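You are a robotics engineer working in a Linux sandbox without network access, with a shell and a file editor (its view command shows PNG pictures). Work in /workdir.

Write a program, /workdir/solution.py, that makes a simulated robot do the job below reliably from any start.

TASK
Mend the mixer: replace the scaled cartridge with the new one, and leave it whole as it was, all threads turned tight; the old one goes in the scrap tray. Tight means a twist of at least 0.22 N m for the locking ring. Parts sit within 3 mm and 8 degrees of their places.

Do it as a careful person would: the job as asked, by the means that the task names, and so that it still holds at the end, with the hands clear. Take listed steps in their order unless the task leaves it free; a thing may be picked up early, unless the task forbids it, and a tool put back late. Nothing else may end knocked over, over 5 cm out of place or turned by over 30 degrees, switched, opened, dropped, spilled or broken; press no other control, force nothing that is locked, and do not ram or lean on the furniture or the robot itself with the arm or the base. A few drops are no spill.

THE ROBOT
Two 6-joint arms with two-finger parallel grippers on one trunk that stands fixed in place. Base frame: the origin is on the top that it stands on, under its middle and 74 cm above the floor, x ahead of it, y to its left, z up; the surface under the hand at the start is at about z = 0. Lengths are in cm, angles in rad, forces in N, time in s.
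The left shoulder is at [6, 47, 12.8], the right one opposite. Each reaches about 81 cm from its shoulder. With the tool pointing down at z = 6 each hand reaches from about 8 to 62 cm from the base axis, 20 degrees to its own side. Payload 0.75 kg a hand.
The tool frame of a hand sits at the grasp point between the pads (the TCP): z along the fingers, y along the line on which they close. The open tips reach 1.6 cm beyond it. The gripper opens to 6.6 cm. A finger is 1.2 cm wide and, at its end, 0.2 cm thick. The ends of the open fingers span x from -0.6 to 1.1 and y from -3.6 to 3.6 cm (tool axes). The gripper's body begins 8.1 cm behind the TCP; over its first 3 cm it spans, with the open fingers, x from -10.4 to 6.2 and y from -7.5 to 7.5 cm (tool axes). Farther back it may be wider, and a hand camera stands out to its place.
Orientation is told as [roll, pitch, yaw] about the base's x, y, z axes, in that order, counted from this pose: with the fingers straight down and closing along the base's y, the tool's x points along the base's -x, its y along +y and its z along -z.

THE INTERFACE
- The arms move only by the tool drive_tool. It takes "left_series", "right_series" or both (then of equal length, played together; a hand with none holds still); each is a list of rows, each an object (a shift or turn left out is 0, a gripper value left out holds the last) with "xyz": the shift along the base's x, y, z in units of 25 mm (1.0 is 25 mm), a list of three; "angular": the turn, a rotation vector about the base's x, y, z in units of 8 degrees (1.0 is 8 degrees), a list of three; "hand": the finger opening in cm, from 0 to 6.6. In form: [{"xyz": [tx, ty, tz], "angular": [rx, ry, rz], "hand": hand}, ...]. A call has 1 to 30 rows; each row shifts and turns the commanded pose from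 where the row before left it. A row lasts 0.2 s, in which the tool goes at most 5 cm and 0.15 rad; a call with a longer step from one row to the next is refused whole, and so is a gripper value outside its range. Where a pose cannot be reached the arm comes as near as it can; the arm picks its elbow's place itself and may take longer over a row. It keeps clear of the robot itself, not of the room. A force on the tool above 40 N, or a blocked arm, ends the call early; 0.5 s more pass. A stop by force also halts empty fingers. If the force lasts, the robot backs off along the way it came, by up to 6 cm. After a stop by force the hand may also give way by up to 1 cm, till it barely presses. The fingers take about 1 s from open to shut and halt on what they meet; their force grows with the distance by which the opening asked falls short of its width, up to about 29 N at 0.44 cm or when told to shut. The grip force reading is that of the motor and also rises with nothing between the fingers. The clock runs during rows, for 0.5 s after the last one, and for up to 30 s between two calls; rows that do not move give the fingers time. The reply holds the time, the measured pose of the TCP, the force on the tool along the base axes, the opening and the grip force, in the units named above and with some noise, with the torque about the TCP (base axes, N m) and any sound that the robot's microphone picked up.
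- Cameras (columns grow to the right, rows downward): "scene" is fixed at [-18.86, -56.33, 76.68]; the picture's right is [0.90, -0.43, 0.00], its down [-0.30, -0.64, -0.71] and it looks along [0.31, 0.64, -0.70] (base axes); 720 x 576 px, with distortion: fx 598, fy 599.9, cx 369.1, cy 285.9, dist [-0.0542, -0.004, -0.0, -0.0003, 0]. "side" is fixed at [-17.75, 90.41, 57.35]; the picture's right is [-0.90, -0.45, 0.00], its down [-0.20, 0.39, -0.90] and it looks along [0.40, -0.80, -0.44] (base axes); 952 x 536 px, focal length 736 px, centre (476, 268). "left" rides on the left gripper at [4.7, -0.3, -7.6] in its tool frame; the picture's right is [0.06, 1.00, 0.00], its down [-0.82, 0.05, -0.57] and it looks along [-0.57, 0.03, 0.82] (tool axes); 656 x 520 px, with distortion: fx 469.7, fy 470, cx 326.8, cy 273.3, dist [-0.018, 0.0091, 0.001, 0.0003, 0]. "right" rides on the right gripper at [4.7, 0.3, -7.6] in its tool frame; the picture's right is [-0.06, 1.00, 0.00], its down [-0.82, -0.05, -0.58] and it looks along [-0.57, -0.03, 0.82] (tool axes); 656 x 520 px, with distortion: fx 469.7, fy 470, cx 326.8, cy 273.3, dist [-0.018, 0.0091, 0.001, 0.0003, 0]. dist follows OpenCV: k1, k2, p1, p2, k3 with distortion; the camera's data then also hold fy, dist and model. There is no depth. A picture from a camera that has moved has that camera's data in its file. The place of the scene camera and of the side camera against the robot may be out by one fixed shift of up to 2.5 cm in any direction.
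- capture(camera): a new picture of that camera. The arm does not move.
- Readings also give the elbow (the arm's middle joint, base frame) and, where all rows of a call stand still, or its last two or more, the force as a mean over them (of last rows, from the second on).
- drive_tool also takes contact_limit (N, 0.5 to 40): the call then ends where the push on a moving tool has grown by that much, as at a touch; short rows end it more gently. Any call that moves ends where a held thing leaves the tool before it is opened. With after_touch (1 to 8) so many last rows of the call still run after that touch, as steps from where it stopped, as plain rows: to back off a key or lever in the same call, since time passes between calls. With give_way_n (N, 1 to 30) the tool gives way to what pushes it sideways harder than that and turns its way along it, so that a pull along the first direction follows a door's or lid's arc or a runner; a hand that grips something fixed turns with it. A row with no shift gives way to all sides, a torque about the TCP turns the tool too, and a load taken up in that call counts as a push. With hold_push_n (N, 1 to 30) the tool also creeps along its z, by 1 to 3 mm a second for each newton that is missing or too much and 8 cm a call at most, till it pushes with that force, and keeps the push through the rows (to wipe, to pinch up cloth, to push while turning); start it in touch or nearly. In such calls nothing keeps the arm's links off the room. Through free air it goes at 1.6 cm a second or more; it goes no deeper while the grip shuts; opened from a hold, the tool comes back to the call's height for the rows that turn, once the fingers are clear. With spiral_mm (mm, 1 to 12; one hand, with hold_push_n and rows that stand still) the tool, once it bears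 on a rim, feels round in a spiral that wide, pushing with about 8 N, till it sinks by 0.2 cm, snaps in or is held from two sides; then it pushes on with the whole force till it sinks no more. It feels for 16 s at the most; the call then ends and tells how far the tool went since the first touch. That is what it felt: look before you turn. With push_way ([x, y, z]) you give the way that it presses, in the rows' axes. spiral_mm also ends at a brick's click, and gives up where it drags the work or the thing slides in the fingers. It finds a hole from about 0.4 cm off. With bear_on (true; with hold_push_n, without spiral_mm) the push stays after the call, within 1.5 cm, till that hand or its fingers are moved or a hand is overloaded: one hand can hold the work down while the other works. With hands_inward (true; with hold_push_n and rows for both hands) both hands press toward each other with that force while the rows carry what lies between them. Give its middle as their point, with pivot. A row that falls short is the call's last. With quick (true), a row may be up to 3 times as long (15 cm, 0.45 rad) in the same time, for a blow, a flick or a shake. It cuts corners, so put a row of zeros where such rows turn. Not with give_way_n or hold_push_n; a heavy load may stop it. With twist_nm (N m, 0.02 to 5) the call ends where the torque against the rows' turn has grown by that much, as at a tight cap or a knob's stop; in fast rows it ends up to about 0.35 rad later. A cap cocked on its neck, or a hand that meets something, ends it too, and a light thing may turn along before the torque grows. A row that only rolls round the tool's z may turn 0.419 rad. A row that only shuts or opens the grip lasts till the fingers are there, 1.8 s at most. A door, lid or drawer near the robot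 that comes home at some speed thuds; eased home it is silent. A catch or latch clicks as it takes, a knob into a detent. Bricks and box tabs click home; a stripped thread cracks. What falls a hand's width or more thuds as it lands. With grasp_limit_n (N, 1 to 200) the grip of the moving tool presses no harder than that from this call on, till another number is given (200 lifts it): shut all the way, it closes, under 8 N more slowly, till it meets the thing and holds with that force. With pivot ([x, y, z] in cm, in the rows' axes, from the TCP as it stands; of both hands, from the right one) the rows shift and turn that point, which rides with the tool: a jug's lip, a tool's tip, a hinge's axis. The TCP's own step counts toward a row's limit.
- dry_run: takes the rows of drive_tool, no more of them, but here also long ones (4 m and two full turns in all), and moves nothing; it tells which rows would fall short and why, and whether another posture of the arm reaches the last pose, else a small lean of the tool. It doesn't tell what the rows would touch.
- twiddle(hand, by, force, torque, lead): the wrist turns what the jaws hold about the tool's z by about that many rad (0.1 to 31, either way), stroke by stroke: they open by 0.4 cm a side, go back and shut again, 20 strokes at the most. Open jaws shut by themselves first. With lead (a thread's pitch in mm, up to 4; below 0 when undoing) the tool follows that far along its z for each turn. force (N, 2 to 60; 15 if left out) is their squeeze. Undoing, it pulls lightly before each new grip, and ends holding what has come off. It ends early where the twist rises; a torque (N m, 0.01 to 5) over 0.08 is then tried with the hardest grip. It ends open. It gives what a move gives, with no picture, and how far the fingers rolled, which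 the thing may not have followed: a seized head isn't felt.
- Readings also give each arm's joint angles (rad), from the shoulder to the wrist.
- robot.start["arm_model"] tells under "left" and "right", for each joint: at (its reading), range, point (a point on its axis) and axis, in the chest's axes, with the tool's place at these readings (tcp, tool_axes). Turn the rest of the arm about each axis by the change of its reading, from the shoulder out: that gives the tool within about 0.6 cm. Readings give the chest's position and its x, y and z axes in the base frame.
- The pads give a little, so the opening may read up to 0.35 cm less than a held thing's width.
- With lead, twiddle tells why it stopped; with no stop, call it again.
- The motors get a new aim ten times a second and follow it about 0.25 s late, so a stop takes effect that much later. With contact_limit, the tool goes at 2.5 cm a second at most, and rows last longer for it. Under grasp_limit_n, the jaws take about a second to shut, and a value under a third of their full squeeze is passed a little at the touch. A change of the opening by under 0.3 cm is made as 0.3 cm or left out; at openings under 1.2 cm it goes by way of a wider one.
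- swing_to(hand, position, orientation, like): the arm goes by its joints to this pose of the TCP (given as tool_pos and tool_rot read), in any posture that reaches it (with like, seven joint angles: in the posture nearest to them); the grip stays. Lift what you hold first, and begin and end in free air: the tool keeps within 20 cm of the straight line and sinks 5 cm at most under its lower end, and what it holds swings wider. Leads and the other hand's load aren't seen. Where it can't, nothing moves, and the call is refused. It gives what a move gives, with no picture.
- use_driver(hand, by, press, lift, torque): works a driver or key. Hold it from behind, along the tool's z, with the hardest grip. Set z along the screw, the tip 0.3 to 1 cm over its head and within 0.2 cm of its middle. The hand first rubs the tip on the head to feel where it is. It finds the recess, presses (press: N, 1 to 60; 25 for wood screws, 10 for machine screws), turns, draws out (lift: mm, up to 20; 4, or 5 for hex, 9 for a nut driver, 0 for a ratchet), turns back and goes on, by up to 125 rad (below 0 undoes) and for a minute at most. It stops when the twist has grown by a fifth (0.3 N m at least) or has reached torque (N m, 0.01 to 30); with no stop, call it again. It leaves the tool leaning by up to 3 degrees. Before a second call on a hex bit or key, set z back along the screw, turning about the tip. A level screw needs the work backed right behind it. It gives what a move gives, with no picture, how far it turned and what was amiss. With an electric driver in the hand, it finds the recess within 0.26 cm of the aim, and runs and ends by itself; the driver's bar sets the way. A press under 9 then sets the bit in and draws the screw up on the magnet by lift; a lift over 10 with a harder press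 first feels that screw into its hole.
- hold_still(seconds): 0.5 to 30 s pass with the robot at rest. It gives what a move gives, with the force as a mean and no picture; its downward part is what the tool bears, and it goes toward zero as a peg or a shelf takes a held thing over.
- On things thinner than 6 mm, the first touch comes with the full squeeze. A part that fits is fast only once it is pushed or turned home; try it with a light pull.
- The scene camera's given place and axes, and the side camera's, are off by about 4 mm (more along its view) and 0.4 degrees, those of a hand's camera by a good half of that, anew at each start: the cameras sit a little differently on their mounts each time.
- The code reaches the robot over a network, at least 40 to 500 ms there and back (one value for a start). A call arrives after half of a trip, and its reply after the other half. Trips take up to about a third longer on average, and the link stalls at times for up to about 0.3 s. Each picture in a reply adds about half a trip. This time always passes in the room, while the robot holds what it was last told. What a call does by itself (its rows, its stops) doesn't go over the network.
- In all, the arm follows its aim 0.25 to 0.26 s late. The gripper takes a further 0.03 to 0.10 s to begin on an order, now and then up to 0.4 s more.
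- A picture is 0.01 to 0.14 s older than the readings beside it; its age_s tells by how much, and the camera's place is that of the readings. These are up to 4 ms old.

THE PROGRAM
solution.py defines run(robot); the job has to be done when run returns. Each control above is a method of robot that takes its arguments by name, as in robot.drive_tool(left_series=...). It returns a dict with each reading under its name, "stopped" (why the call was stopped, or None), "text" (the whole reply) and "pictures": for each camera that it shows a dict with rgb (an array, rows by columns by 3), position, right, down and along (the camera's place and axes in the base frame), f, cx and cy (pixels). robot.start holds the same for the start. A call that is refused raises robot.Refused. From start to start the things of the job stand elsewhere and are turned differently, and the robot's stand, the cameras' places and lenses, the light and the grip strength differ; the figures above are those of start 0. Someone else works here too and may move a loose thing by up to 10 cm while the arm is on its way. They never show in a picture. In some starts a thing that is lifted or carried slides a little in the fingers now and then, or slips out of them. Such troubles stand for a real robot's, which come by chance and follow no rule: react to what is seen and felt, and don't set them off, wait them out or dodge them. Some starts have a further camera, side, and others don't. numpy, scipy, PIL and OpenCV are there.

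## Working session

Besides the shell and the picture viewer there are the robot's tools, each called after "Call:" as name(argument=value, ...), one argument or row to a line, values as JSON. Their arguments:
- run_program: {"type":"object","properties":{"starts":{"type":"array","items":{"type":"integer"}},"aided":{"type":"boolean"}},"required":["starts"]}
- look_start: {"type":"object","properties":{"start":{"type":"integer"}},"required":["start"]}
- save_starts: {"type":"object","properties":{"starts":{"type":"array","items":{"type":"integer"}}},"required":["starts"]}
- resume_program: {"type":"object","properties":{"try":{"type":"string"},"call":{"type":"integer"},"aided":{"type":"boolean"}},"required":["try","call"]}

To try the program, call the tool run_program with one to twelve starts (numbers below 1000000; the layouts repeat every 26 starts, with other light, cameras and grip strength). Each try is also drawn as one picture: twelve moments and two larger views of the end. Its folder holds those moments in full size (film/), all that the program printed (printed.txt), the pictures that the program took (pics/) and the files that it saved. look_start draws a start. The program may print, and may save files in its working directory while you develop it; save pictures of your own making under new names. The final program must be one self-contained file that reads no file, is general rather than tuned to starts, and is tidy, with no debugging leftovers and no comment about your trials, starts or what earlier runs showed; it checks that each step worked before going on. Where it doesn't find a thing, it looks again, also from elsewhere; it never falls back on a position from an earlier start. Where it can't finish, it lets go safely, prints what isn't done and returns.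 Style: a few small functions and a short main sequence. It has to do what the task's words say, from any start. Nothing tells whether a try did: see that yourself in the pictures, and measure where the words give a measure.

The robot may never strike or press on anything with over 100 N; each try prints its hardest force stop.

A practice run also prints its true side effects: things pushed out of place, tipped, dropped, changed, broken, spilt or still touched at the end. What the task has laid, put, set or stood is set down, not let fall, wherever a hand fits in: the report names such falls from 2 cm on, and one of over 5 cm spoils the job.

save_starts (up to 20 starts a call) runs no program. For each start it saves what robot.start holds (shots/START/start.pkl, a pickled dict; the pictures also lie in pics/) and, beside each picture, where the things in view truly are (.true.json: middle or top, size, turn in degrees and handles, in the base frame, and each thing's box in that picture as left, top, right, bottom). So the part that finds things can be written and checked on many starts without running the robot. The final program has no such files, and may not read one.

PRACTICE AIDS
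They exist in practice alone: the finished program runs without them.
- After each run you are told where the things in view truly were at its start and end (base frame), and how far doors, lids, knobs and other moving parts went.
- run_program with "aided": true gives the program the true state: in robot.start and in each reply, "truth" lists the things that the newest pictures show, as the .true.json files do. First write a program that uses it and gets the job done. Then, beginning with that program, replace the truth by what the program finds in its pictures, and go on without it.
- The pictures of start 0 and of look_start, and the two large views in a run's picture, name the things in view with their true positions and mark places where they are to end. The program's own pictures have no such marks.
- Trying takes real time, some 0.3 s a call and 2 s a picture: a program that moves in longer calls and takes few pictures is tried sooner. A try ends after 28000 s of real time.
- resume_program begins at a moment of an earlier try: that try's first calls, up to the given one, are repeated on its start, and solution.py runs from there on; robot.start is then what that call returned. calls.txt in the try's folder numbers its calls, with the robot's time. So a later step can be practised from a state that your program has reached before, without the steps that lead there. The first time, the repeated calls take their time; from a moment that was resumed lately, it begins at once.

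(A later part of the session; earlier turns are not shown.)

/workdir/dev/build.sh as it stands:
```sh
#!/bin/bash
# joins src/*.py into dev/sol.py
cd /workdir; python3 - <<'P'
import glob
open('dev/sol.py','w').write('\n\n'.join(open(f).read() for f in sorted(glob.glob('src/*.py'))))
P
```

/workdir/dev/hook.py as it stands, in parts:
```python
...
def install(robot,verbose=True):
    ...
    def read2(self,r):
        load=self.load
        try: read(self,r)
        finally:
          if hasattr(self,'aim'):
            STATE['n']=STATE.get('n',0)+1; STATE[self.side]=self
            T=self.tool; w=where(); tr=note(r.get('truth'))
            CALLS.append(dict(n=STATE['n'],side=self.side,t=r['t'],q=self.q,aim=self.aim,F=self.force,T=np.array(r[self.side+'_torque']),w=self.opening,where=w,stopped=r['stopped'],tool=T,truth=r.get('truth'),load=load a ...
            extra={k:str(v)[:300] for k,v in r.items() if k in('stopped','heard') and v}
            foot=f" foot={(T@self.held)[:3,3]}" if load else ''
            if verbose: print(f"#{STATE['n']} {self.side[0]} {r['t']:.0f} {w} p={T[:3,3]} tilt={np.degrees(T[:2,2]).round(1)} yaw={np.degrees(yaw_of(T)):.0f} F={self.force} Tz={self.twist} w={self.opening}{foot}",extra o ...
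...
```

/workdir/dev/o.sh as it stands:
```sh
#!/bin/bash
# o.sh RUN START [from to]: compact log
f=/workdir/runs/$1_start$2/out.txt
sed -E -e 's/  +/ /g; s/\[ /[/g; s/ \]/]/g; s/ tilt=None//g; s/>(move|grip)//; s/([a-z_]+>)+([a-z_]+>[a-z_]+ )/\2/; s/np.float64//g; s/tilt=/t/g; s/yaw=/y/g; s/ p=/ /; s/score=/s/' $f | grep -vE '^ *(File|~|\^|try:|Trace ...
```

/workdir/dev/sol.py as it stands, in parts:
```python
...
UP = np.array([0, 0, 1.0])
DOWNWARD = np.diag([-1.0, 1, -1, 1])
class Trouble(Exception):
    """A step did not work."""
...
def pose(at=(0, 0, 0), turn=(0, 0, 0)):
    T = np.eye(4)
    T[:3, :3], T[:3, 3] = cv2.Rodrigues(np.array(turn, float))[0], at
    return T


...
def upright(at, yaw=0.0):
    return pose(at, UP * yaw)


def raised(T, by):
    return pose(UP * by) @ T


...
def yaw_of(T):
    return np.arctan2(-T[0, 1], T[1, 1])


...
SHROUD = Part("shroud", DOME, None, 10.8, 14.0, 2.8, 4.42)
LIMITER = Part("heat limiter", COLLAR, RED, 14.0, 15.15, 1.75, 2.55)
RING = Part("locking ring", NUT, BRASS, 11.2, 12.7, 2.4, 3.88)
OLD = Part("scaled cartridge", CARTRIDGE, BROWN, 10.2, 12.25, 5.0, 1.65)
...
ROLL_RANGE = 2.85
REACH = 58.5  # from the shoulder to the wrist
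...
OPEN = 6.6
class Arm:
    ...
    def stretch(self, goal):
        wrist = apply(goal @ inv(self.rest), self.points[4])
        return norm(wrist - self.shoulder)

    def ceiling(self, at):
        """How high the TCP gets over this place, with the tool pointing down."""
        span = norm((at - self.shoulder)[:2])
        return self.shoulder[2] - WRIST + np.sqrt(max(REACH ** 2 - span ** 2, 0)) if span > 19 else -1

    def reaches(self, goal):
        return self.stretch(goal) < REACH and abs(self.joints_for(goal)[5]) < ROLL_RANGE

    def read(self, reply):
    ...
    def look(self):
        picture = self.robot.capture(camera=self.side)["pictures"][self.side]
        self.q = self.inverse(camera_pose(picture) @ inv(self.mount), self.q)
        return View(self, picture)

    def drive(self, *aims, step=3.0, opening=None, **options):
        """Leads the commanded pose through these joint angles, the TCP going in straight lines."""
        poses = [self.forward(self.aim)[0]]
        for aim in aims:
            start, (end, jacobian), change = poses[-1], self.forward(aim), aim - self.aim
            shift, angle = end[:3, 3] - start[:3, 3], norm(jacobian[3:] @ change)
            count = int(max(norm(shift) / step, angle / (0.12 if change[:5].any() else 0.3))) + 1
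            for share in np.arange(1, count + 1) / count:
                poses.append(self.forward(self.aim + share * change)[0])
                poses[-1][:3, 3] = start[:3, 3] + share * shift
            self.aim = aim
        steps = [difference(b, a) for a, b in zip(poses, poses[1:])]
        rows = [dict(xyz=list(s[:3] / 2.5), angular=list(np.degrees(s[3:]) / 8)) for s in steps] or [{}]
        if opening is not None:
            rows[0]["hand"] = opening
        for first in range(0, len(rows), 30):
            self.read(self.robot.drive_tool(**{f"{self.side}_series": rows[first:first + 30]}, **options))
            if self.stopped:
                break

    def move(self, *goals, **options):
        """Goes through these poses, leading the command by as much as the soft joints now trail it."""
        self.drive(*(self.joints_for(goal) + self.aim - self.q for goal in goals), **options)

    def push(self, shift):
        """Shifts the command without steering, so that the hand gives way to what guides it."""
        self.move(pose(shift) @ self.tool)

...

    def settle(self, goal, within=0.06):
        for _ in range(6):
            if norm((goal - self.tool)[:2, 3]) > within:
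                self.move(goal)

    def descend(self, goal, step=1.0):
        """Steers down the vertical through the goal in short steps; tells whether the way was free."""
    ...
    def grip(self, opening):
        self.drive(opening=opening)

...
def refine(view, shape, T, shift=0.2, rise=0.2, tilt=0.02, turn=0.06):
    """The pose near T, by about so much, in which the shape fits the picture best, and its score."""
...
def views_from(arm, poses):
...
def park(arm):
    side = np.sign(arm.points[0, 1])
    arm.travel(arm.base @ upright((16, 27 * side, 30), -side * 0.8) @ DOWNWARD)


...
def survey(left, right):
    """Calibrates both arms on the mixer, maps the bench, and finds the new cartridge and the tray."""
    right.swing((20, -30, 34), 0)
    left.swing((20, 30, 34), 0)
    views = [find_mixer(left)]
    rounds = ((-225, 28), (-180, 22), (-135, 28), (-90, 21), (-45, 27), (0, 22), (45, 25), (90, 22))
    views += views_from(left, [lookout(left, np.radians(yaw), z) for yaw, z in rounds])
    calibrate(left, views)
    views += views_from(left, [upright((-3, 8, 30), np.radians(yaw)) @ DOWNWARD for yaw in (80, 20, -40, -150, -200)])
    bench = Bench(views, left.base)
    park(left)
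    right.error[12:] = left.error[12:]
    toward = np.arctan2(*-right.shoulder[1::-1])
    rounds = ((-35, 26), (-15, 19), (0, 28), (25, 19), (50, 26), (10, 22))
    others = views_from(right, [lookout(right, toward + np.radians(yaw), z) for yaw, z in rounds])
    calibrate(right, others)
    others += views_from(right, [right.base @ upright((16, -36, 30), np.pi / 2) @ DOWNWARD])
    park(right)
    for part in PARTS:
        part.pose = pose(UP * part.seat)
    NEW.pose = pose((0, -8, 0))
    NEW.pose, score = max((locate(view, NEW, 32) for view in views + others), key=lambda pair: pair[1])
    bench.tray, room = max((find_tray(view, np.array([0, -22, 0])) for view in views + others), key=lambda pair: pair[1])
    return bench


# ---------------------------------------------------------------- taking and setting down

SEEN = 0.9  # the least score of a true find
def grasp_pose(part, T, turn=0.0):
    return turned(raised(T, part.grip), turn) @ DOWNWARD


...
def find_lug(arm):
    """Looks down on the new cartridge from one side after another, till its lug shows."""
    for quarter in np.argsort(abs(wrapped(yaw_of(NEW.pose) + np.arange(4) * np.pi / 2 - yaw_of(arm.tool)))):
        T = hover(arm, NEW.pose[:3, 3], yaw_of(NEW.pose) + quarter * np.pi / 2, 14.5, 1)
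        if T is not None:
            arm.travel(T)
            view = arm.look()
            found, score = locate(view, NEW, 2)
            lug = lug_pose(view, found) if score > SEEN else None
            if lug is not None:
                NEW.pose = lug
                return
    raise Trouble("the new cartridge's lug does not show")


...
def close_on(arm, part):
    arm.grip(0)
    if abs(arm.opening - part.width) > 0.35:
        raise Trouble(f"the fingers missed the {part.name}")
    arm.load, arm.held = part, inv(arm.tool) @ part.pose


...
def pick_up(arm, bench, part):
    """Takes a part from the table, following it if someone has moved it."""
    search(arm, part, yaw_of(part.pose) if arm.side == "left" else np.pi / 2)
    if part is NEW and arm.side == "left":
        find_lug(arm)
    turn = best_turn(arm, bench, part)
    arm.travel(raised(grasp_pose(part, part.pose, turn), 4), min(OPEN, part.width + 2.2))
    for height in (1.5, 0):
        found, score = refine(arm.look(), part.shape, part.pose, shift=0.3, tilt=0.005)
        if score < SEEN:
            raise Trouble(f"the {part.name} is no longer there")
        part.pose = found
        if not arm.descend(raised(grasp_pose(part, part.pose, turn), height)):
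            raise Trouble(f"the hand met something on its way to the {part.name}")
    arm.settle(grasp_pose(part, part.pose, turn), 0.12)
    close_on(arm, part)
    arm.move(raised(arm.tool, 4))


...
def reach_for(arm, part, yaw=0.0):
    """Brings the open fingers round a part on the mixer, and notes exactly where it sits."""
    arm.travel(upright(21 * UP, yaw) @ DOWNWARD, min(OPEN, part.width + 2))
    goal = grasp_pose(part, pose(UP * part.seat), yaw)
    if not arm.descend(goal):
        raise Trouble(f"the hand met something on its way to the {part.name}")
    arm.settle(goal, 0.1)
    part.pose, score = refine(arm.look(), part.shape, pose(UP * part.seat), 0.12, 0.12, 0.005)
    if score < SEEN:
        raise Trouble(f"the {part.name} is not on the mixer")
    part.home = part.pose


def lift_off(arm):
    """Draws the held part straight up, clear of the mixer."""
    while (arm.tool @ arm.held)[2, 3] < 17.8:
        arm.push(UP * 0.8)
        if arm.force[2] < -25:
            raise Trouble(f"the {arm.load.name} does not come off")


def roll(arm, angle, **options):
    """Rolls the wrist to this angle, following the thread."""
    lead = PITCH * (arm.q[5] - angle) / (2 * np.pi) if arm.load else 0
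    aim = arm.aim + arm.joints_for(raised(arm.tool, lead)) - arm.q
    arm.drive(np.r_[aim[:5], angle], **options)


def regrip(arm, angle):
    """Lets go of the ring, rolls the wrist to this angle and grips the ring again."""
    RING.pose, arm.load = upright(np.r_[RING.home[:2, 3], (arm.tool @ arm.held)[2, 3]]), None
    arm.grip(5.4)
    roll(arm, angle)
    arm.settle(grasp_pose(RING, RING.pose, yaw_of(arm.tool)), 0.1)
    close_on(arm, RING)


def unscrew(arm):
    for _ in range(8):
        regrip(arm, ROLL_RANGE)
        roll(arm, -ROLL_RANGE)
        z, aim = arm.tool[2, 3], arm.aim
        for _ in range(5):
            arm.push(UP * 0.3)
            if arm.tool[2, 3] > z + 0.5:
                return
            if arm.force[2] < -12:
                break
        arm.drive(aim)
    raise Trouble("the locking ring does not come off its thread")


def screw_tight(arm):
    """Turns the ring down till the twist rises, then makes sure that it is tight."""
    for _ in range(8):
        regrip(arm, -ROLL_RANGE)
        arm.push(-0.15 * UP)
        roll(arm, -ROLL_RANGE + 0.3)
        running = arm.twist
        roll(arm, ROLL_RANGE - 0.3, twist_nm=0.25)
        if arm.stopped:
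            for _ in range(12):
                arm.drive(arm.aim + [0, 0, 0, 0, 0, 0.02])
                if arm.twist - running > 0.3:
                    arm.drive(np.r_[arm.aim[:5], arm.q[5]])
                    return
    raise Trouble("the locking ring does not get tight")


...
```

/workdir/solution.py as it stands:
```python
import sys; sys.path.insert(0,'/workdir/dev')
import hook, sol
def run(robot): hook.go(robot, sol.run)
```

View /workdir/runs/014_start5/film.png

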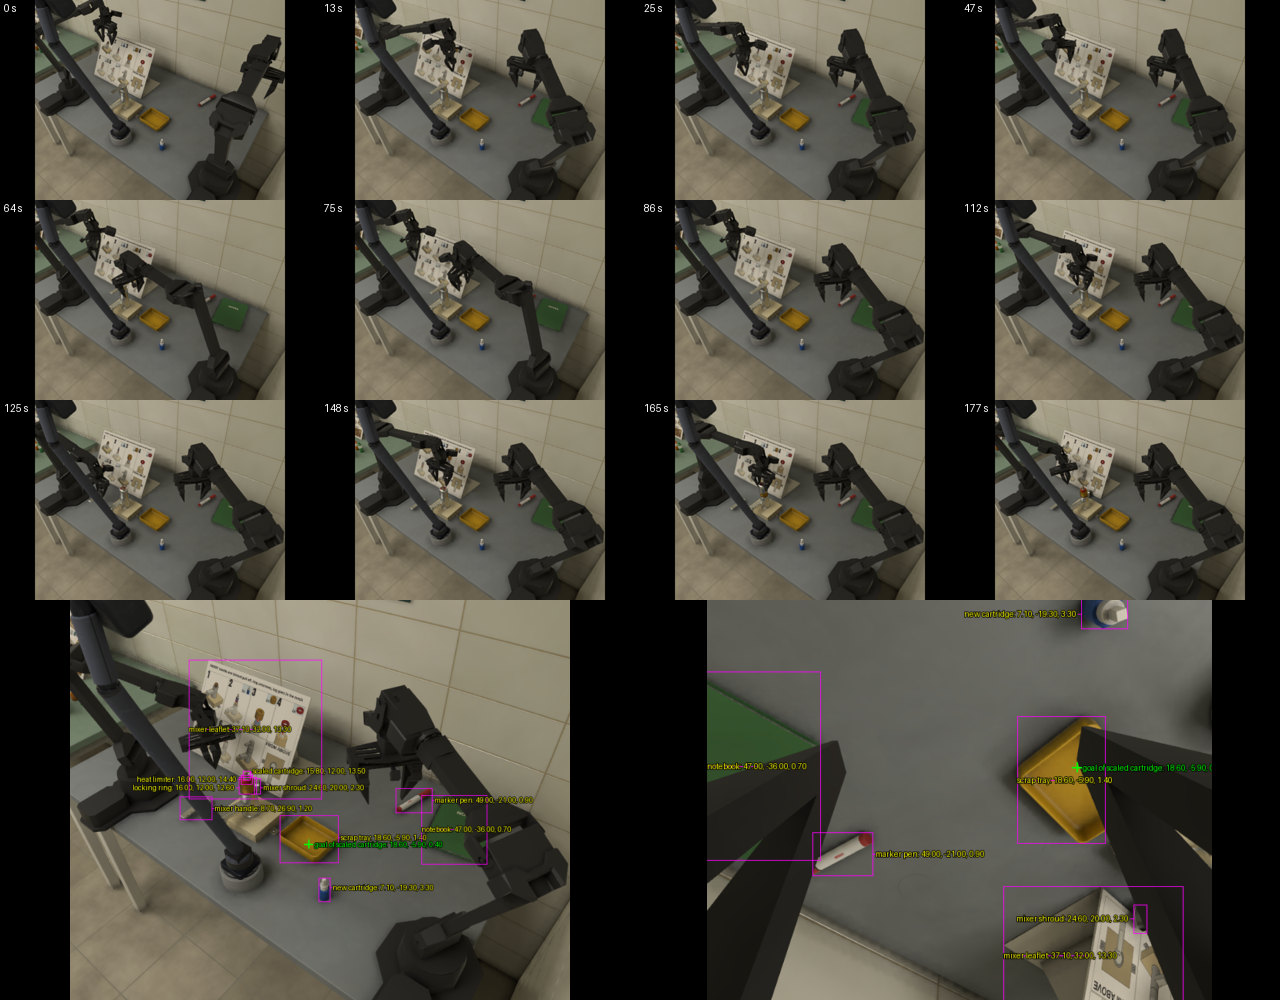

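```bash
cd /workdir && cat > dev/sub.py <<'E'
def sub(f,a,b):
    import glob
    f=glob.glob(f'/workdir/src/{f}_*.py')[0]
    s=open(f).read(); assert s.count(a)==1,(f,s.count(a),a); open(f,'w').write(s.replace(a,b,1))
E
cd dev; python3 - <<'E'
from sub import sub
sub('c','''np.sqrt(max(REACH ** 2 - span ** 2, 0)) if span > 19 else -1''','''np.sqrt(max(REACH ** 2 - span ** 2, 0))''')
sub('c','''        return self.stretch(goal) < REACH and abs''','''        clear = norm((goal[:3, 3] - self.shoulder)[:2]) > 18
        return clear and self.stretch(goal) < REACH and abs''')
sub('c','''    def settle(self, goal, within=0.06):
        for _ in range(6):
            if norm((goal - self.tool)[:2, 3]) > within:''','''    def settle(self, goal):
        for _ in range(4):
            if norm((goal - self.tool)[:3, 3]) > 0.15:''')
sub('e','''    others += views_from(right, [right.base @ upright((16, -36, 30), np.pi / 2) @ DOWNWARD])
    park(right)
''','''    park(right)
    others.append(right.look())
''')
sub('e','''upright((16, 27 * side, 30), -side * 0.8)''','''upright((16, 29 * side, 30), -side * 1.6)''')
sub('f','''    arm.settle(grasp_pose(part, part.pose, turn), 0.12)
''','''    arm.settle(grasp_pose(part, part.pose, turn))
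''')
sub('f','''    arm.grip(0)
    if abs(arm.opening - part.width) > 0.35:
        raise Trouble(f"the fingers missed the {part.name}")
    arm.load, arm.held = part, inv(arm.tool) @ part.pose
''','''    """Grips the part; goes a little higher if the fingers have caught what is under it, lower if nothing."""
    for _ in range(3):
        arm.grip(0)
        if abs(arm.opening - part.width) < 0.35:
            arm.load, arm.held = part, inv(arm.tool) @ part.pose
            return
        goal = raised(arm.tool, 0.25 * np.sign(arm.opening - part.width))
        arm.grip(min(OPEN, part.width + 2))
        arm.move(raised(goal, 1.5))
        arm.descend(goal, 0.5)
    raise Trouble(f"the fingers missed the {part.name}")
''')
sub('b','14.0, 15.15, 1.75','14.0, 15.15, 1.85')
sub('g','''    goal = grasp_pose(part, pose(UP * part.seat), yaw)
    if not arm.descend(goal):
        raise Trouble(f"the hand met something on its way to the {part.name}")
    arm.settle(goal, 0.1)
    part.pose, score = refine(arm.look(), part.shape, pose(UP * part.seat), 0.12, 0.12, 0.005)
    if score < SEEN:
        raise Trouble(f"the {part.name} is not on the mixer")
    part.home = part.pose
''','''    part.pose = pose(UP * part.seat)
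    for height in (1.6, 0):
        if not arm.descend(raised(grasp_pose(part, part.pose, yaw - yaw_of(part.pose)), height), 1.5 if height else 0.6):
            raise Trouble(f"the hand met something on its way to the {part.name}")
        part.pose, score = refine(arm.look(), part.shape, pose(UP * part.seat), 0.12, 0.12, 0.005)
        if score < SEEN:
            raise Trouble(f"the {part.name} is not on the mixer")
    part.home = part.pose
''')
sub('g','''    while (arm.tool @ arm.held)[2, 3] < 17.8:
        arm.push(UP * 0.8)
''','''    start, part = arm.tool, arm.load
    for height in np.arange(0.6, max(part.mouth, 17 * (part is not OLD)) - part.seat + 1.5, 1.0):
        arm.move(raised(start, height))
''')
sub('g','''PITCH * (arm.q[5] - angle)''','''PITCH * (angle - arm.q[5])''')
sub('g','''yaw_of(arm.tool)), 0.1)''','''yaw_of(arm.tool)))''')
sub('g','''        regrip(arm, ROLL_RANGE)
        roll(arm, -ROLL_RANGE)
''','''        regrip(arm, -ROLL_RANGE)
        roll(arm, ROLL_RANGE)
''')
sub('g','''        regrip(arm, -ROLL_RANGE)
        arm.push(-0.15 * UP)
        roll(arm, -ROLL_RANGE + 0.3)
        running = arm.twist
        roll(arm, ROLL_RANGE - 0.3, twist_nm=0.25)''','''        regrip(arm, ROLL_RANGE)
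        arm.push(-0.15 * UP)
        roll(arm, ROLL_RANGE - 0.3)
        running = arm.twist
        roll(arm, 0.3 - ROLL_RANGE, twist_nm=0.25)''')
sub('g','arm.aim + [0, 0, 0, 0, 0, 0.02]','arm.aim - [0, 0, 0, 0, 0, 0.02]')
sub('c','''(0.12 if change[:5].any() else 0.3)''','''0.12''')
E
sed -i "s/extra={k:str(v)\[:300\] for k,v in r.items() if k in('stopped','heard') and v}/extra={k:str(v)[:300] for k,v in r.items() if k in('stopped','heard') and v}; odd=[l for l in r['text'].split('\\\\n') if any(x in l for x in('short','reach','clear','could'))]; extra.update({'odd':odd} if odd else {})/" hook.py; ./build.sh
```

```text
(no output)
```

Call:
run_program(
  starts=[0,2,7,13],
  aided=true,
)

```text
start 0: the program ran to its end; ended at 360 s after 262 calls; force stops 1, the hardest at 48 N; side effects: mx old is still touched; picture: runs/015_start0/film.png
truly, at the start (base frame, cm): new cartridge middle [23.8, -2.8, 3.3], turned -170.0 degrees; mixer shroud middle [16.0, 7.0, 13.0], turned -90.0 degrees; mixer handle middle [13.0, 7.0, 16.5], turned -90.0 degrees; scrap top [11.6, -23.1, 0.4], turned 97.0 degrees; mixer leaflet middle [46.0, 37.6, 13.3], turned -86.0 degrees; scrap tray middle [11.6, -23.1, 1.4], turned 97.0 degrees; marker pen middle [49.0, -26.0, 0.9], turned -15.0 degrees
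truly, at the end (base frame, cm): new cartridge middle [23.8, -2.8, 3.3], turned -170.0 degrees; heat limiter middle [20.0, 32.7, 0.5], turned -90.0 degrees; locking ring middle [3.5, 18.9, 1.4], turned 44.0 degrees; mixer shroud middle [16.9, 22.0, 2.2], turned -90.0 degrees; mixer handle middle [7.7, 26.8, 1.2], turned -85.0 degrees; scaled cartridge middle [11.2, -4.9, 3.6], turned -152.0 degrees; scrap top [11.6, -23.1, 0.4], turned 97.0 degrees; scrap tray middle [11.6, -23.1, 1.4], turned 97.0 degrees; marker pen middle [49.0, -26.0, 0.9], turned -15.0 degrees; notebook middle [47.0, -41.0, 0.7], turned -82.0 degrees

start 2: the program ran to its end; ended at 154 s after 122 calls; force stops 0; side effects: none; picture: runs/015_start2/film.png
truly, at the start (base frame, cm): new cartridge middle [3.5, -13.3, 3.3], turned -155.0 degrees; mixer shroud middle [16.0, 12.0, 13.0], turned -90.0 degrees; mixer handle middle [13.0, 12.0, 16.5], turned -90.0 degrees; scrap top [20.0, -23.0, 0.4], turned -94.0 degrees; notebook middle [47.0, -36.0, 0.7], turned -82.0 degrees; mixer leaflet middle [36.4, 51.8, 13.3], turned -85.0 degrees; scrap tray middle [20.0, -23.0, 1.4], turned -94.0 degrees
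truly, at the end (base frame, cm): new cartridge middle [3.5, -13.3, 3.3], turned -155.0 degrees; heat limiter middle [6.4, 22.3, 0.5], turned -88.0 degrees; locking ring middle [16.0, 12.0, 12.6], turned -90.0 degrees; mixer shroud middle [3.8, 25.3, 2.2], turned -90.0 degrees; mixer handle middle [12.8, 28.6, 1.2], turned -92.0 degrees; scaled cartridge middle [15.8, 12.0, 13.5], turned -90.0 degrees; scrap top [20.0, -23.0, 0.4], turned -94.0 degrees; scrap tray middle [20.0, -23.0, 1.4], turned -94.0 degrees; notebook middle [47.0, -36.0, 0.7], turned -82.0 degrees; marker pen middle [49.0, -21.0, 0.9], turned -15.0 degrees

start 7: the program ran to its end; ended at 848 s after 535 calls; force stops 0; side effects: none; picture: runs/015_start7/film.png
truly, at the start (base frame, cm): new cartridge middle [5.8, -13.6, 3.3], turned 79.0 degrees; mixer shroud middle [16.0, 2.0, 13.0], turned -90.0 degrees; mixer handle middle [13.0, 2.0, 16.5], turned -90.0 degrees; scrap top [20.0, -33.0, 0.4], turned -94.0 degrees; mixer leaflet middle [32.1, 36.9, 13.3], turned -88.0 degrees; notebook middle [47.0, -46.0, 0.7], turned -82.0 degrees; scrap tray middle [20.0, -33.0, 1.4], turned -94.0 degrees; marker pen middle [49.0, -31.0, 0.9], turned -15.0 degrees
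truly, at the end (base frame, cm): new cartridge middle [15.9, 2.0, 13.5], turned -89.0 degrees; locking ring middle [16.0, 2.0, 12.6], turned 30.0 degrees; mixer shroud middle [16.1, 1.4, 15.5], turned -92.0 degrees; mixer handle middle [7.2, 26.1, 1.2], turned -86.0 degrees; scaled cartridge middle [18.7, -36.5, 3.7], turned 40.0 degrees; scrap top [20.0, -33.0, 0.4], turned -94.0 degrees; mixer leaflet middle [32.1, 36.9, 13.3], turned -88.0 degrees; scrap tray middle [20.0, -33.0, 1.4], turned -94.0 degrees; marker pen middle [49.0, -31.0, 0.9], turned -15.0 degrees

start 13: the program ran to its end; ended at 759 s after 534 calls; force stops 0; side effects: none; picture: runs/015_start13/film.png
truly, at the start (base frame, cm): new cartridge middle [1.8, 14.9, 3.3], turned -48.0 degrees; mixer shroud middle [16.0, 12.0, 13.0], turned -90.0 degrees; mixer handle middle [13.0, 12.0, 16.5], turned -90.0 degrees; scrap top [15.3, -13.2, 0.4], turned -127.0 degrees; mixer leaflet middle [39.9, 37.9, 13.3], turned -110.0 degrees; notebook middle [47.0, -36.0, 0.7], turned -82.0 degrees
truly, at the end (base frame, cm): new cartridge middle [15.9, 12.0, 13.5], turned -93.0 degrees; mixer shroud middle [16.0, 12.0, 13.0], turned -90.0 degrees; mixer handle middle [13.0, 12.1, 16.5], turned -92.0 degrees; scaled cartridge middle [14.4, -16.3, 3.7], turned -14.0 degrees; scrap top [15.3, -13.2, 0.4], turned -127.0 degrees; scrap tray middle [15.3, -13.2, 1.4], turned -127.0 degrees; mixer leaflet middle [39.9, 37.9, 13.3], turned -110.0 degrees; notebook middle [47.0, -36.0, 0.7], turned -82.0 degrees; marker pen middle [49.0, -21.0, 0.9], turned -15.0 degrees
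```

```bash
cd /workdir && dev/o.sh 015 0 255; echo; dev/o.sh 015 2 112; echo; dev/o.sh 015 7 | grep -E "short|sits|Trouble|heard|stopped|odd|lug" | cut -c1-250; dev/o.sh 015 13 | grep -E "short|sits|Trouble|heard|stopped|odd|lug"| cut -c1-250
```

```text
#255 l 354 touch_down>push [-4.44 -11.99 6.76] t[-0.2 -4.2] y-60 F=[1.2 -1.3 2.7] Tz=-0.1 w=1.65 foot=[-4.55 -12.16 1.05] T: sca [-4.73 -12.03 1.3] y-62 t2
#256 l 355 touch_down>push [-4.46 -11.99 6.66] t[-0.2 -4.2] y-60 F=[1.2 -1.4 2.9] Tz=-0.03 w=1.65 foot=[-4.58 -12.15 0.95] T: sca [-4.73 -12.03 1.2] y-62 t2
#257 l 356 touch_down>push [-4.45 -12. 6.51] t[-0.2 -4.2] y-60 F=[0.5 -1.3 3.] Tz=-0.07 w=1.65 foot=[-4.57 -12.16 0.8] T: sca [-4.73 -12.03 1.1] y-62 t2
#258 l 356 touch_down>push [-4.44 -12.02 6.35] t[-0.2 -4.2] y-60 F=[-0.1 -2.2 3.2] Tz=-0.04 w=1.65 foot=[-4.56 -12.19 0.64] T: sca [-4.73 -12.03 0.9] y-62 t2
#259 l 357 touch_down>push [-4.42 -12.02 6.17] t[-0.2 -4.2] y-60 F=[0.6 -1.8 3.] Tz=-0.01 w=1.65 foot=[-4.54 -12.19 0.46] T: sca [-4.73 -12.03 0.7] y-62 t2
#260 l 358 touch_down>push [-4.45 -12.04 6.05] t[-0.2 -4.2] y-60 F=[0.6 -2.4 4.] Tz=-0.02 w=1.65 foot=[-4.57 -12.21 0.34] T: sca [-4.73 -12.03 0.6] y-62 t2
#261 l 359 touch_down>push [-4.44 -12.07 5.86] t[-0.2 -4.2] y-60 F=[0.3 -2.4 2.3] Tz=-0.05 w=1.65 foot=[-4.56 -12.23 0.15] T: sca [-4.73 -12.03 0.4] y-62 t2
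#262 l 360 touch_down>push [-4.43 -12.04 5.74] t[-0.3 -4.2] y-60 F=[0.6 -2. 3.5] Tz=-0.01 w=1.65 foot=[-4.55 -12.2 0.03] T: sca [-4.73 -12.03 0.3] y-62 t2
 set_down(left, bench.free_spot([left, right], OLD, left.held))
 touch_down(arm, spot @ inv(arm.held))
sol.Trouble: the scaled cartridge did not come to stand
END real 185 calls 262

#112 l 145 reach_for>descend [-0.01 -0.04 17.18] t[-0. 0.] y0 F=[1.3 -3. 2.4] Tz=0.05 w=4.53 
#113 VIEW 26 take_off>reach_for 
 refine v26 [-0.07 -0.01 14.19] y-0.0 t[0.2 -0.1] s2.18
#114 l 146 reach_for>descend [-0.01 0.01 16.68] t[0. -0.1] y0 F=[-0.1 -2.3 3.] Tz=0.08 w=4.53 
#115 l 147 reach_for>descend [-0.09 0.1 16.1] t[-0.4 0.] y0 F=[0. -0.6 3.8] Tz=0.04 w=4.53 
#116 VIEW 27 take_off>reach_for 
 refine v27 [-0.05 0.01 14.15] y-0.0 t[0.3 -0.] s2.21
#117 l 148 take_off>close_on [-0.01 0.15 16.05] t[-0.2 0.1] y0 F=[0. 1. 3.3] Tz=-0.03 w=2.55 T: limiter [0. 0.1 13.95] y0 t0
#118 l 149 take_off>lift_off [-0.05 0.12 16.23] t[-0.3 0.2] y-0 F=[0.3 2.1 -4.3] Tz=-0.03 w=2.55 foot=[-0.1 -0.01 14.33] T: limiter [0. 0.1 14.15] y0 t0
#119 l 150 take_off>lift_off [-0.06 0.34 17.26] t[-0.6 1.4] y-0 F=[-1.6 2.5 -3.9] Tz=0.09 w=2.55 foot=[-0.12 0.25 15.37] T: limiter [0. 0.3 15.15] y0 t1
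#120 l 151 take_off>lift_off [-0.03 0.16 18.37] t[-0.4 0.7] y0 F=[-0.2 -0.3 -4.] Tz=-0.06 w=2.55 foot=[-0.08 0.04 16.47] T: limiter [0. 0.1 16.25] y0 t1
#121 l 152 take_off>lift_off [-0. 0.17 19.73] t[-0.2 -0.1] y0 F=[1. -0.8 -4.7] Tz=-0.04 w=2.55 foot=[-0.05 0.03 17.84] T: limiter [0. 0.1 17.65] y0 t0
#122 l 154 set_down>travel [-11.35 11.57 24.85] t[0.1 -1.7] y8 F=[0.7 0.9 0.6] Tz=-0.03 w=0.0 foot=[-11.37 11.38 22.96] {'stopped': 'stopped in row 9 (left hand): the held thing left the tool; the commanded pose is now the measured one', 'heard': 'thud'} T: limiter [-9.6 10.3 0.05] y2 t0
 set_down(left, bench.free_spot([left], part, left.held))
 arm.travel(raised(goal, 5))
sol.Trouble: the heat limiter has slipped out of the fingers
END real 94 calls 122

#48 l 95 take_off>lift_off [-0.09 0.11 17.8] t[0.2 -0.] y-0 F=[-0.6 7.5 -6.] Tz=-0.01 w=3.9 foot=[0.05 0.06 15.54] {'heard': 'pop'} T: handle [0. 0. 15.55] y0 t0
#79 l 134 take_off>lift_off [0.07 0.16 14.31] t[-0.5 1.1] y0 F=[-0.6 1.5 -7.7] Tz=-0.08 w=4.41 foot=[0.04 0.15 11.68] {'heard': 'pop'} T: shroud [0. 0.1 11.7] y0 t1
#323 l 523 find_lug>travel [12.47 -1.35 14.11] t[-0.4 0.5] y-11 F=[2.9 -8.7 1.9] Tz=0.1 w=6.55 
#324 VIEW 43 pick_up>find_lug 
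 lug None
#325 l 528 find_lug>travel [13.36 -2.16 14.63] t[0.1 -0.1] y78 F=[-3.4 5.4 -0.7] Tz=-0.05 w=6.55 
#326 VIEW 44 pick_up>find_lug 
 lug 175.8040787923974
new cartridge short by -0.3277108344686894 
new cartridge sits at [0.09 -0.03 10.35] 2.3877162037013533
locking ring short by 0.4569284714832911 
#442 l 735 screw_tight>roll [-0.05 0.12 13.75] t[0. -0.3] y-85 F=[1.3 -3.6 1.4] Tz=-0.24 w=3.86 foot=[-0.02 0.1 11.27] {'stopped': 'stopped in row 24 (left hand): the torque grew by the amount asked; the commanded pose is now the measured one'} T: ri
locking ring sits at [-0.01 0.12 11.25] 2.163579627111567
heat limiter short by 1.049521716580582 
heat limiter sits at [-0.13 -0.13 14.83] 1.9079462637360058
shroud short by 2.4098076760855083 
shroud sits at [0.06 -0. 10.85] 1.0372757089818445
#535 l 848 pick_up [-6.21 24.36 5.29] t[-0. 0.8] y-1 F=[-0.6 -0.5 -1.6] Tz=0.01 w=0.0 foot=[-6.16 24.3 3.52] {'stopped': 'stopped in row 2 (left hand): the held thing left the tool; the commanded pose is now the measured one'} T: handle [-5.81 24.31 
sol.Trouble: the handle has slipped out of the fingers
#56 l 96 take_off>lift_off [-0.21 0.04 17.28] t[-0.2 0.9] y-0 F=[-1.5 5.9 -4.6] Tz=0.03 w=3.89 foot=[-0.13 -0.2 15.55] {'heard': 'pop'} T: handle [0. 0. 15.55] y0 t0
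#86 l 126 take_off>lift_off [-0.14 0.05 13.45] t[0.1 0.7] y-0 F=[0. 1.7 -2.] Tz=-0.03 w=4.42 foot=[-0.15 -0.14 10.86] {'heard': 'pop'} T: shroud [-0.1 0. 10.8] y0 t0
#300 l 427 find_lug>travel [-14.83 2.62 13.98] t[0.2 0.9] y40 F=[-1.3 -6.6 1.8] Tz=-0.1 w=6.55 
#301 VIEW 42 pick_up>find_lug 
 lug None
#302 l 431 find_lug>travel [-14.45 4.16 14.48] t[0.2 -0.1] y-48 F=[-1.1 -6.5 0.3] Tz=0.13 w=6.55 
#303 VIEW 43 pick_up>find_lug 
 lug 43.10780506931495
new cartridge short by 2.0994258122688496 
new cartridge sits at [-0.33 0.19 10.05] 1.0901667824069934
locking ring short by 1.8347465484277201 
#407 l 630 screw_tight>roll [-0.16 0.06 14.82] t[0.1 0.6] y-89 F=[0.4 0.7 0.8] Tz=-0.29 w=3.89 foot=[-0.11 0.14 12.41] {'stopped': 'stopped in row 25 (left hand): the torque grew by the amount asked; the commanded pose is now the measured one'} T: ri
locking ring sits at [-0.21 0.15 11.38] 2.6247811770784923
heat limiter short by 0.014531052297634517 
heat limiter sits at [-0.15 -0.23 14.3] 2.6650433549704164
#488 l 710 put_on>push [-0.24 0.07 13.52] t[-0.1 -0.9] y0 F=[-1.4 1. 19.2] Tz=-0.07 w=4.42 foot=[-0.13 -0.2 10.86] {'heard': 'snap'} T: shroud [0. 0. 10.8] y0 t0
shroud short by -0.007190228348719074 snap
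shroud sits at [-0.08 -0.2 10.87] 2.382482745215246
#529 l 750 put_on>push [-0.15 0.08 17.19] t[-0.5 -1.2] y-1 F=[0. 4.4 21.7] Tz=-0.05 w=3.89 foot=[-0.09 -0.2 15.38] {'heard': 'snap'} 
handle short by -0.015034085545103437 snap
handle sits at [-0.15 -0.18 15.5] 1.2129404194400562
```

```bash
cd /workdir && W=200 dev/o.sh 015 7 | awk '/put_on>travel/{c++} c==3||c==4' | grep -v "pick_up\|search\|close_on" | sed -e 's/ Tz=[-0-9.]* w=[0-9.]*//' | tail -52
```

```text
#426 l 694 regrip>settle [0.05 -0.07 13.89] t[-0. -0.] y86 F=[-1.4 7.7 -1.8] 
#428 l 696 screw_tight>push [-0.06 -0.07 13.82] t[-0.2 0.2] y85 F=[-1.4 6.6 1.9] foot=[-0.07 0.01 11.49] 
#429 l 698 screw_tight>roll [-0.1 -0.07 13.81] t[0. 0.2] y69 F=[-2.8 9.3 -0.2] foot=[-0.08 0.01 11.48] T: ring [0. 0. 11.4] y-138 t0
#430 l 705 screw_tight>roll [0.04 0.13 13.7] t[0.5 0.8] y-135 F=[-0.4 2.6 5.] foot=[0.01 0.1 11.36] T: ring [0. 0. 11.3] y21 t0
#431 l 708 screw_tight>roll [0.04 0. 13.64] t[0.3 0.4] y136 F=[-1.9 9.5 0.5] foot=[-0.01 0.06 11.31] T: ring [0. 0. 11.2] y-68 t0
#432 l 709 screw_tight>regrip [0.01 -0.14 13.64] t[0.2 0.1] y136 F=[-0.1 6.1 -0.5] 
#433 l 716 regrip>roll [0.03 -0.18 13.61] t[0.6 -0.] y-23 F=[-0.4 1. 0.6] 
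#434 l 721 regrip>roll [-0.12 -0.21 13.63] t[0.2 0.1] y85 F=[0.1 3.9 -1.5] 
#435 l 722 regrip>settle [-0.13 -0.16 13.63] t[0.1 0.2] y85 F=[0.5 -4.1 0.8] 
#436 l 723 regrip>settle [-0.19 -0.05 13.26] t[0. 0.4] y85 F=[2. -12. 0.7] 
#437 l 724 regrip>settle [-0.01 0.16 13.35] t[-0.1 0.6] y85 F=[0.6 -5.5 -2.3] 
#438 l 725 regrip>settle [-0.09 0.08 13.63] t[-0.2 0.1] y85 F=[-1. -5.2 -2.8] 
#440 l 728 screw_tight>push [-0.04 0.01 13.79] t[-0.3 -0.3] y85 F=[0.5 -5.1 -0.6] foot=[-0.07 0.01 11.31] 
#441 l 730 screw_tight>roll [-0.05 0.01 13.79] t[-0.3 -0.3] y69 F=[-0.9 -0.4 0.4] foot=[-0.08 0.01 11.32] T: ring [0. 0. 11.2] y-84 t0
#442 l 735 screw_tight>roll [-0.05 0.12 13.75] t[0. -0.3] y-85 F=[1.3 -3.6 1.4] foot=[-0.02 0.1 11.27] {'stopped': 'stopped in row 24 (left hand): the torque grew by the amount asked; 
#443 l 736 refit>screw_tight [-0.05 0.12 13.75] t[0. -0.3] y-85 F=[-1.9 3.9 0.] foot=[-0.02 0.1 11.27] 
#444 l 737 refit>screw_tight [-0.05 0.13 13.75] t[0. -0.2] y-85 F=[-1.8 3.2 -0.5] foot=[-0.02 0.11 11.27] 
#445 l 738 refit>screw_tight [-0.05 0.13 13.75] t[0. -0.2] y-85 F=[1.1 -3.2 2.3] foot=[-0.02 0.11 11.27] 
#446 l 739 refit>let_go [-0.01 0.13 13.74] t[0.1 -0.3] y-85 F=[1. -1.7 1.] 
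#447 l 741 refit>let_go [-0.03 0.2 16.56] t[-0.2 0.8] y-85 F=[0.2 0.3 -3.7] 
#448 VIEW 53 refit 
 refine v53 [-0.01 0.12 11.25] y-0.0 t[0. -0.] s2.16
locking ring sits at [-0.01 0.12 11.25] 2.163579627111567
 locate v54 [-13.48 14.84 0.38] y-0.1 t[-0.1 0.] s3.02
 refine v55 [-13.47 14.86 0.37] y-0.1 t[-0.2 0.] s2.83
 refine v56 [-13.47 14.87 0.31] y-0.1 t[-0.3 -0.] s2.67
#461 l 762 put_on>travel [0.12 -0.9 20.3] t[-0.4 -1.1] y-1 F=[0.3 -5.3 2.8] foot=[0.03 -0.97 18.47] T: limiter [0.2 -1. 18.15] y-1 t1
#462 VIEW 57 put_on>check_hold T: limiter [0.2 -1. 18.05] y-1 t1
 refine v57 [0.1 -0.94 18.2] y-1.1 t[1. -1.3] s2.18
#463 l 764 put_on>descend [0.09 0.03 18.95] t[0.2 -1.5] y-0 F=[3.1 -12.1 3.1] foot=[0.11 -0.03 16.95] T: limiter [0.2 -0.1 16.85] y-1 t1
#464 l 765 put_on>descend [0.06 0.25 18.82] t[0.7 -2.5] y1 F=[3.2 -12.1 3.3] foot=[0.1 0.14 16.82] T: limiter [0.2 0.1 16.65] y1 t3
#465 l 766 put_on>descend [-0.04 0.25 18.4] t[0.6 -2.5] y1 F=[2. -10.1 2.] foot=[-0. 0.14 16.4] T: limiter [0. 0.1 16.25] y1 t3
#466 l 767 put_on>descend [-0.12 0.1 17.93] t[0.5 -3.1] y0 F=[1.4 -7.2 2.3] foot=[-0.09 -0.02 15.93] T: limiter [0. -0.1 15.75] y0 t3
#467 l 768 put_on>settle [-0.24 0.14 17.73] t[0.6 -2.9] y-0 F=[0.5 -4.5 2.4] foot=[-0.21 0.02 15.73] T: limiter [-0.2 0. 15.55] y0 t3
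#468 l 769 put_on>settle [-0.23 0.36 17.6] t[0.6 -2.1] y-1 F=[-1.9 10.1 -2.7] foot=[-0.19 0.27 15.6] T: limiter [-0.1 0.2 15.45] y-1 t2
#469 l 770 put_on>settle [-0.25 0.19 17.56] t[0.5 -2.2] y-1 F=[-2.5 10.7 -2.7] foot=[-0.23 0.1 15.56] T: limiter [-0.1 0.1 15.45] y-1 t2
#470 l 771 put_on>settle [-0.1 0.08 17.58] t[0.4 -2.4] y-0 F=[-2.1 10.9 -3.9] foot=[-0.08 -0.02 15.58] T: limiter [0. 0. 15.45] y0 t2
#471 l 772 put_on>push [-0.03 -0.09 17.62] t[0.5 -2.9] y-0 F=[-0.8 2.9 0.5] foot=[0. -0.2 15.62] T: limiter [0.1 -0.2 15.45] y0 t3
#472 l 773 put_on>push [0.02 -0.21 17.58] t[0.6 -3.3] y0 F=[0.8 -1.3 3.5] foot=[0.05 -0.34 15.59] T: limiter [0.1 -0.4 15.45] y0 t3
#473 l 774 put_on>push [-0. -0.23 17.31] t[0.6 -3.3] y0 F=[-0.6 -1.9 2.4] foot=[0.03 -0.36 15.32] T: limiter [0.1 -0.4 15.15] y0 t3
#474 l 775 put_on>push [0.01 -0.19 17.21] t[0.6 -3.3] y0 F=[0.4 -4.7 9.] foot=[0.04 -0.32 15.22] T: limiter [0.1 -0.4 15.05] y0 t3
#475 l 776 put_on>push [0.02 -0.19 17.21] t[0.6 -3.4] y0 F=[1.4 -5.2 11.6] foot=[0.05 -0.32 15.22] 
heat limiter short by 1.049521716580582 
#476 l 777 refit>push [0.02 -0.2 17.21] t[0.6 -3.5] y0 F=[-0.6 2.4 2.6] foot=[0.05 -0.33 15.22] 
#477 l 778 refit>let_go [0.06 -0.13 17.13] t[0.6 -3.1] y0 F=[-0.7 3.3 0.4] T: limiter [0.1 -0.1 14.45] y-1 t20
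#478 l 780 refit>let_go [0.05 -0.09 20.78] t[0.6 -2.6] y0 F=[-2.6 10.1 -4.1] 
#479 VIEW 58 refit 
 refine v58 [-0.13 -0.13 14.83] y-0.0 t[-1.2 0.6] s1.91
heat limiter sits at [-0.13 -0.13 14.83] 1.9079462637360058
 locate v59 [-5.88 15. -0.62] y0.1 t[0.1 0.3] s2.62
 refine v60 [-6.01 15.01 -0.31] y0.1 t[1. 0.3] s1.95
 refine v61 [-6.08 15.02 -0.09] y0.1 t[1. 0.2] s2.10
```

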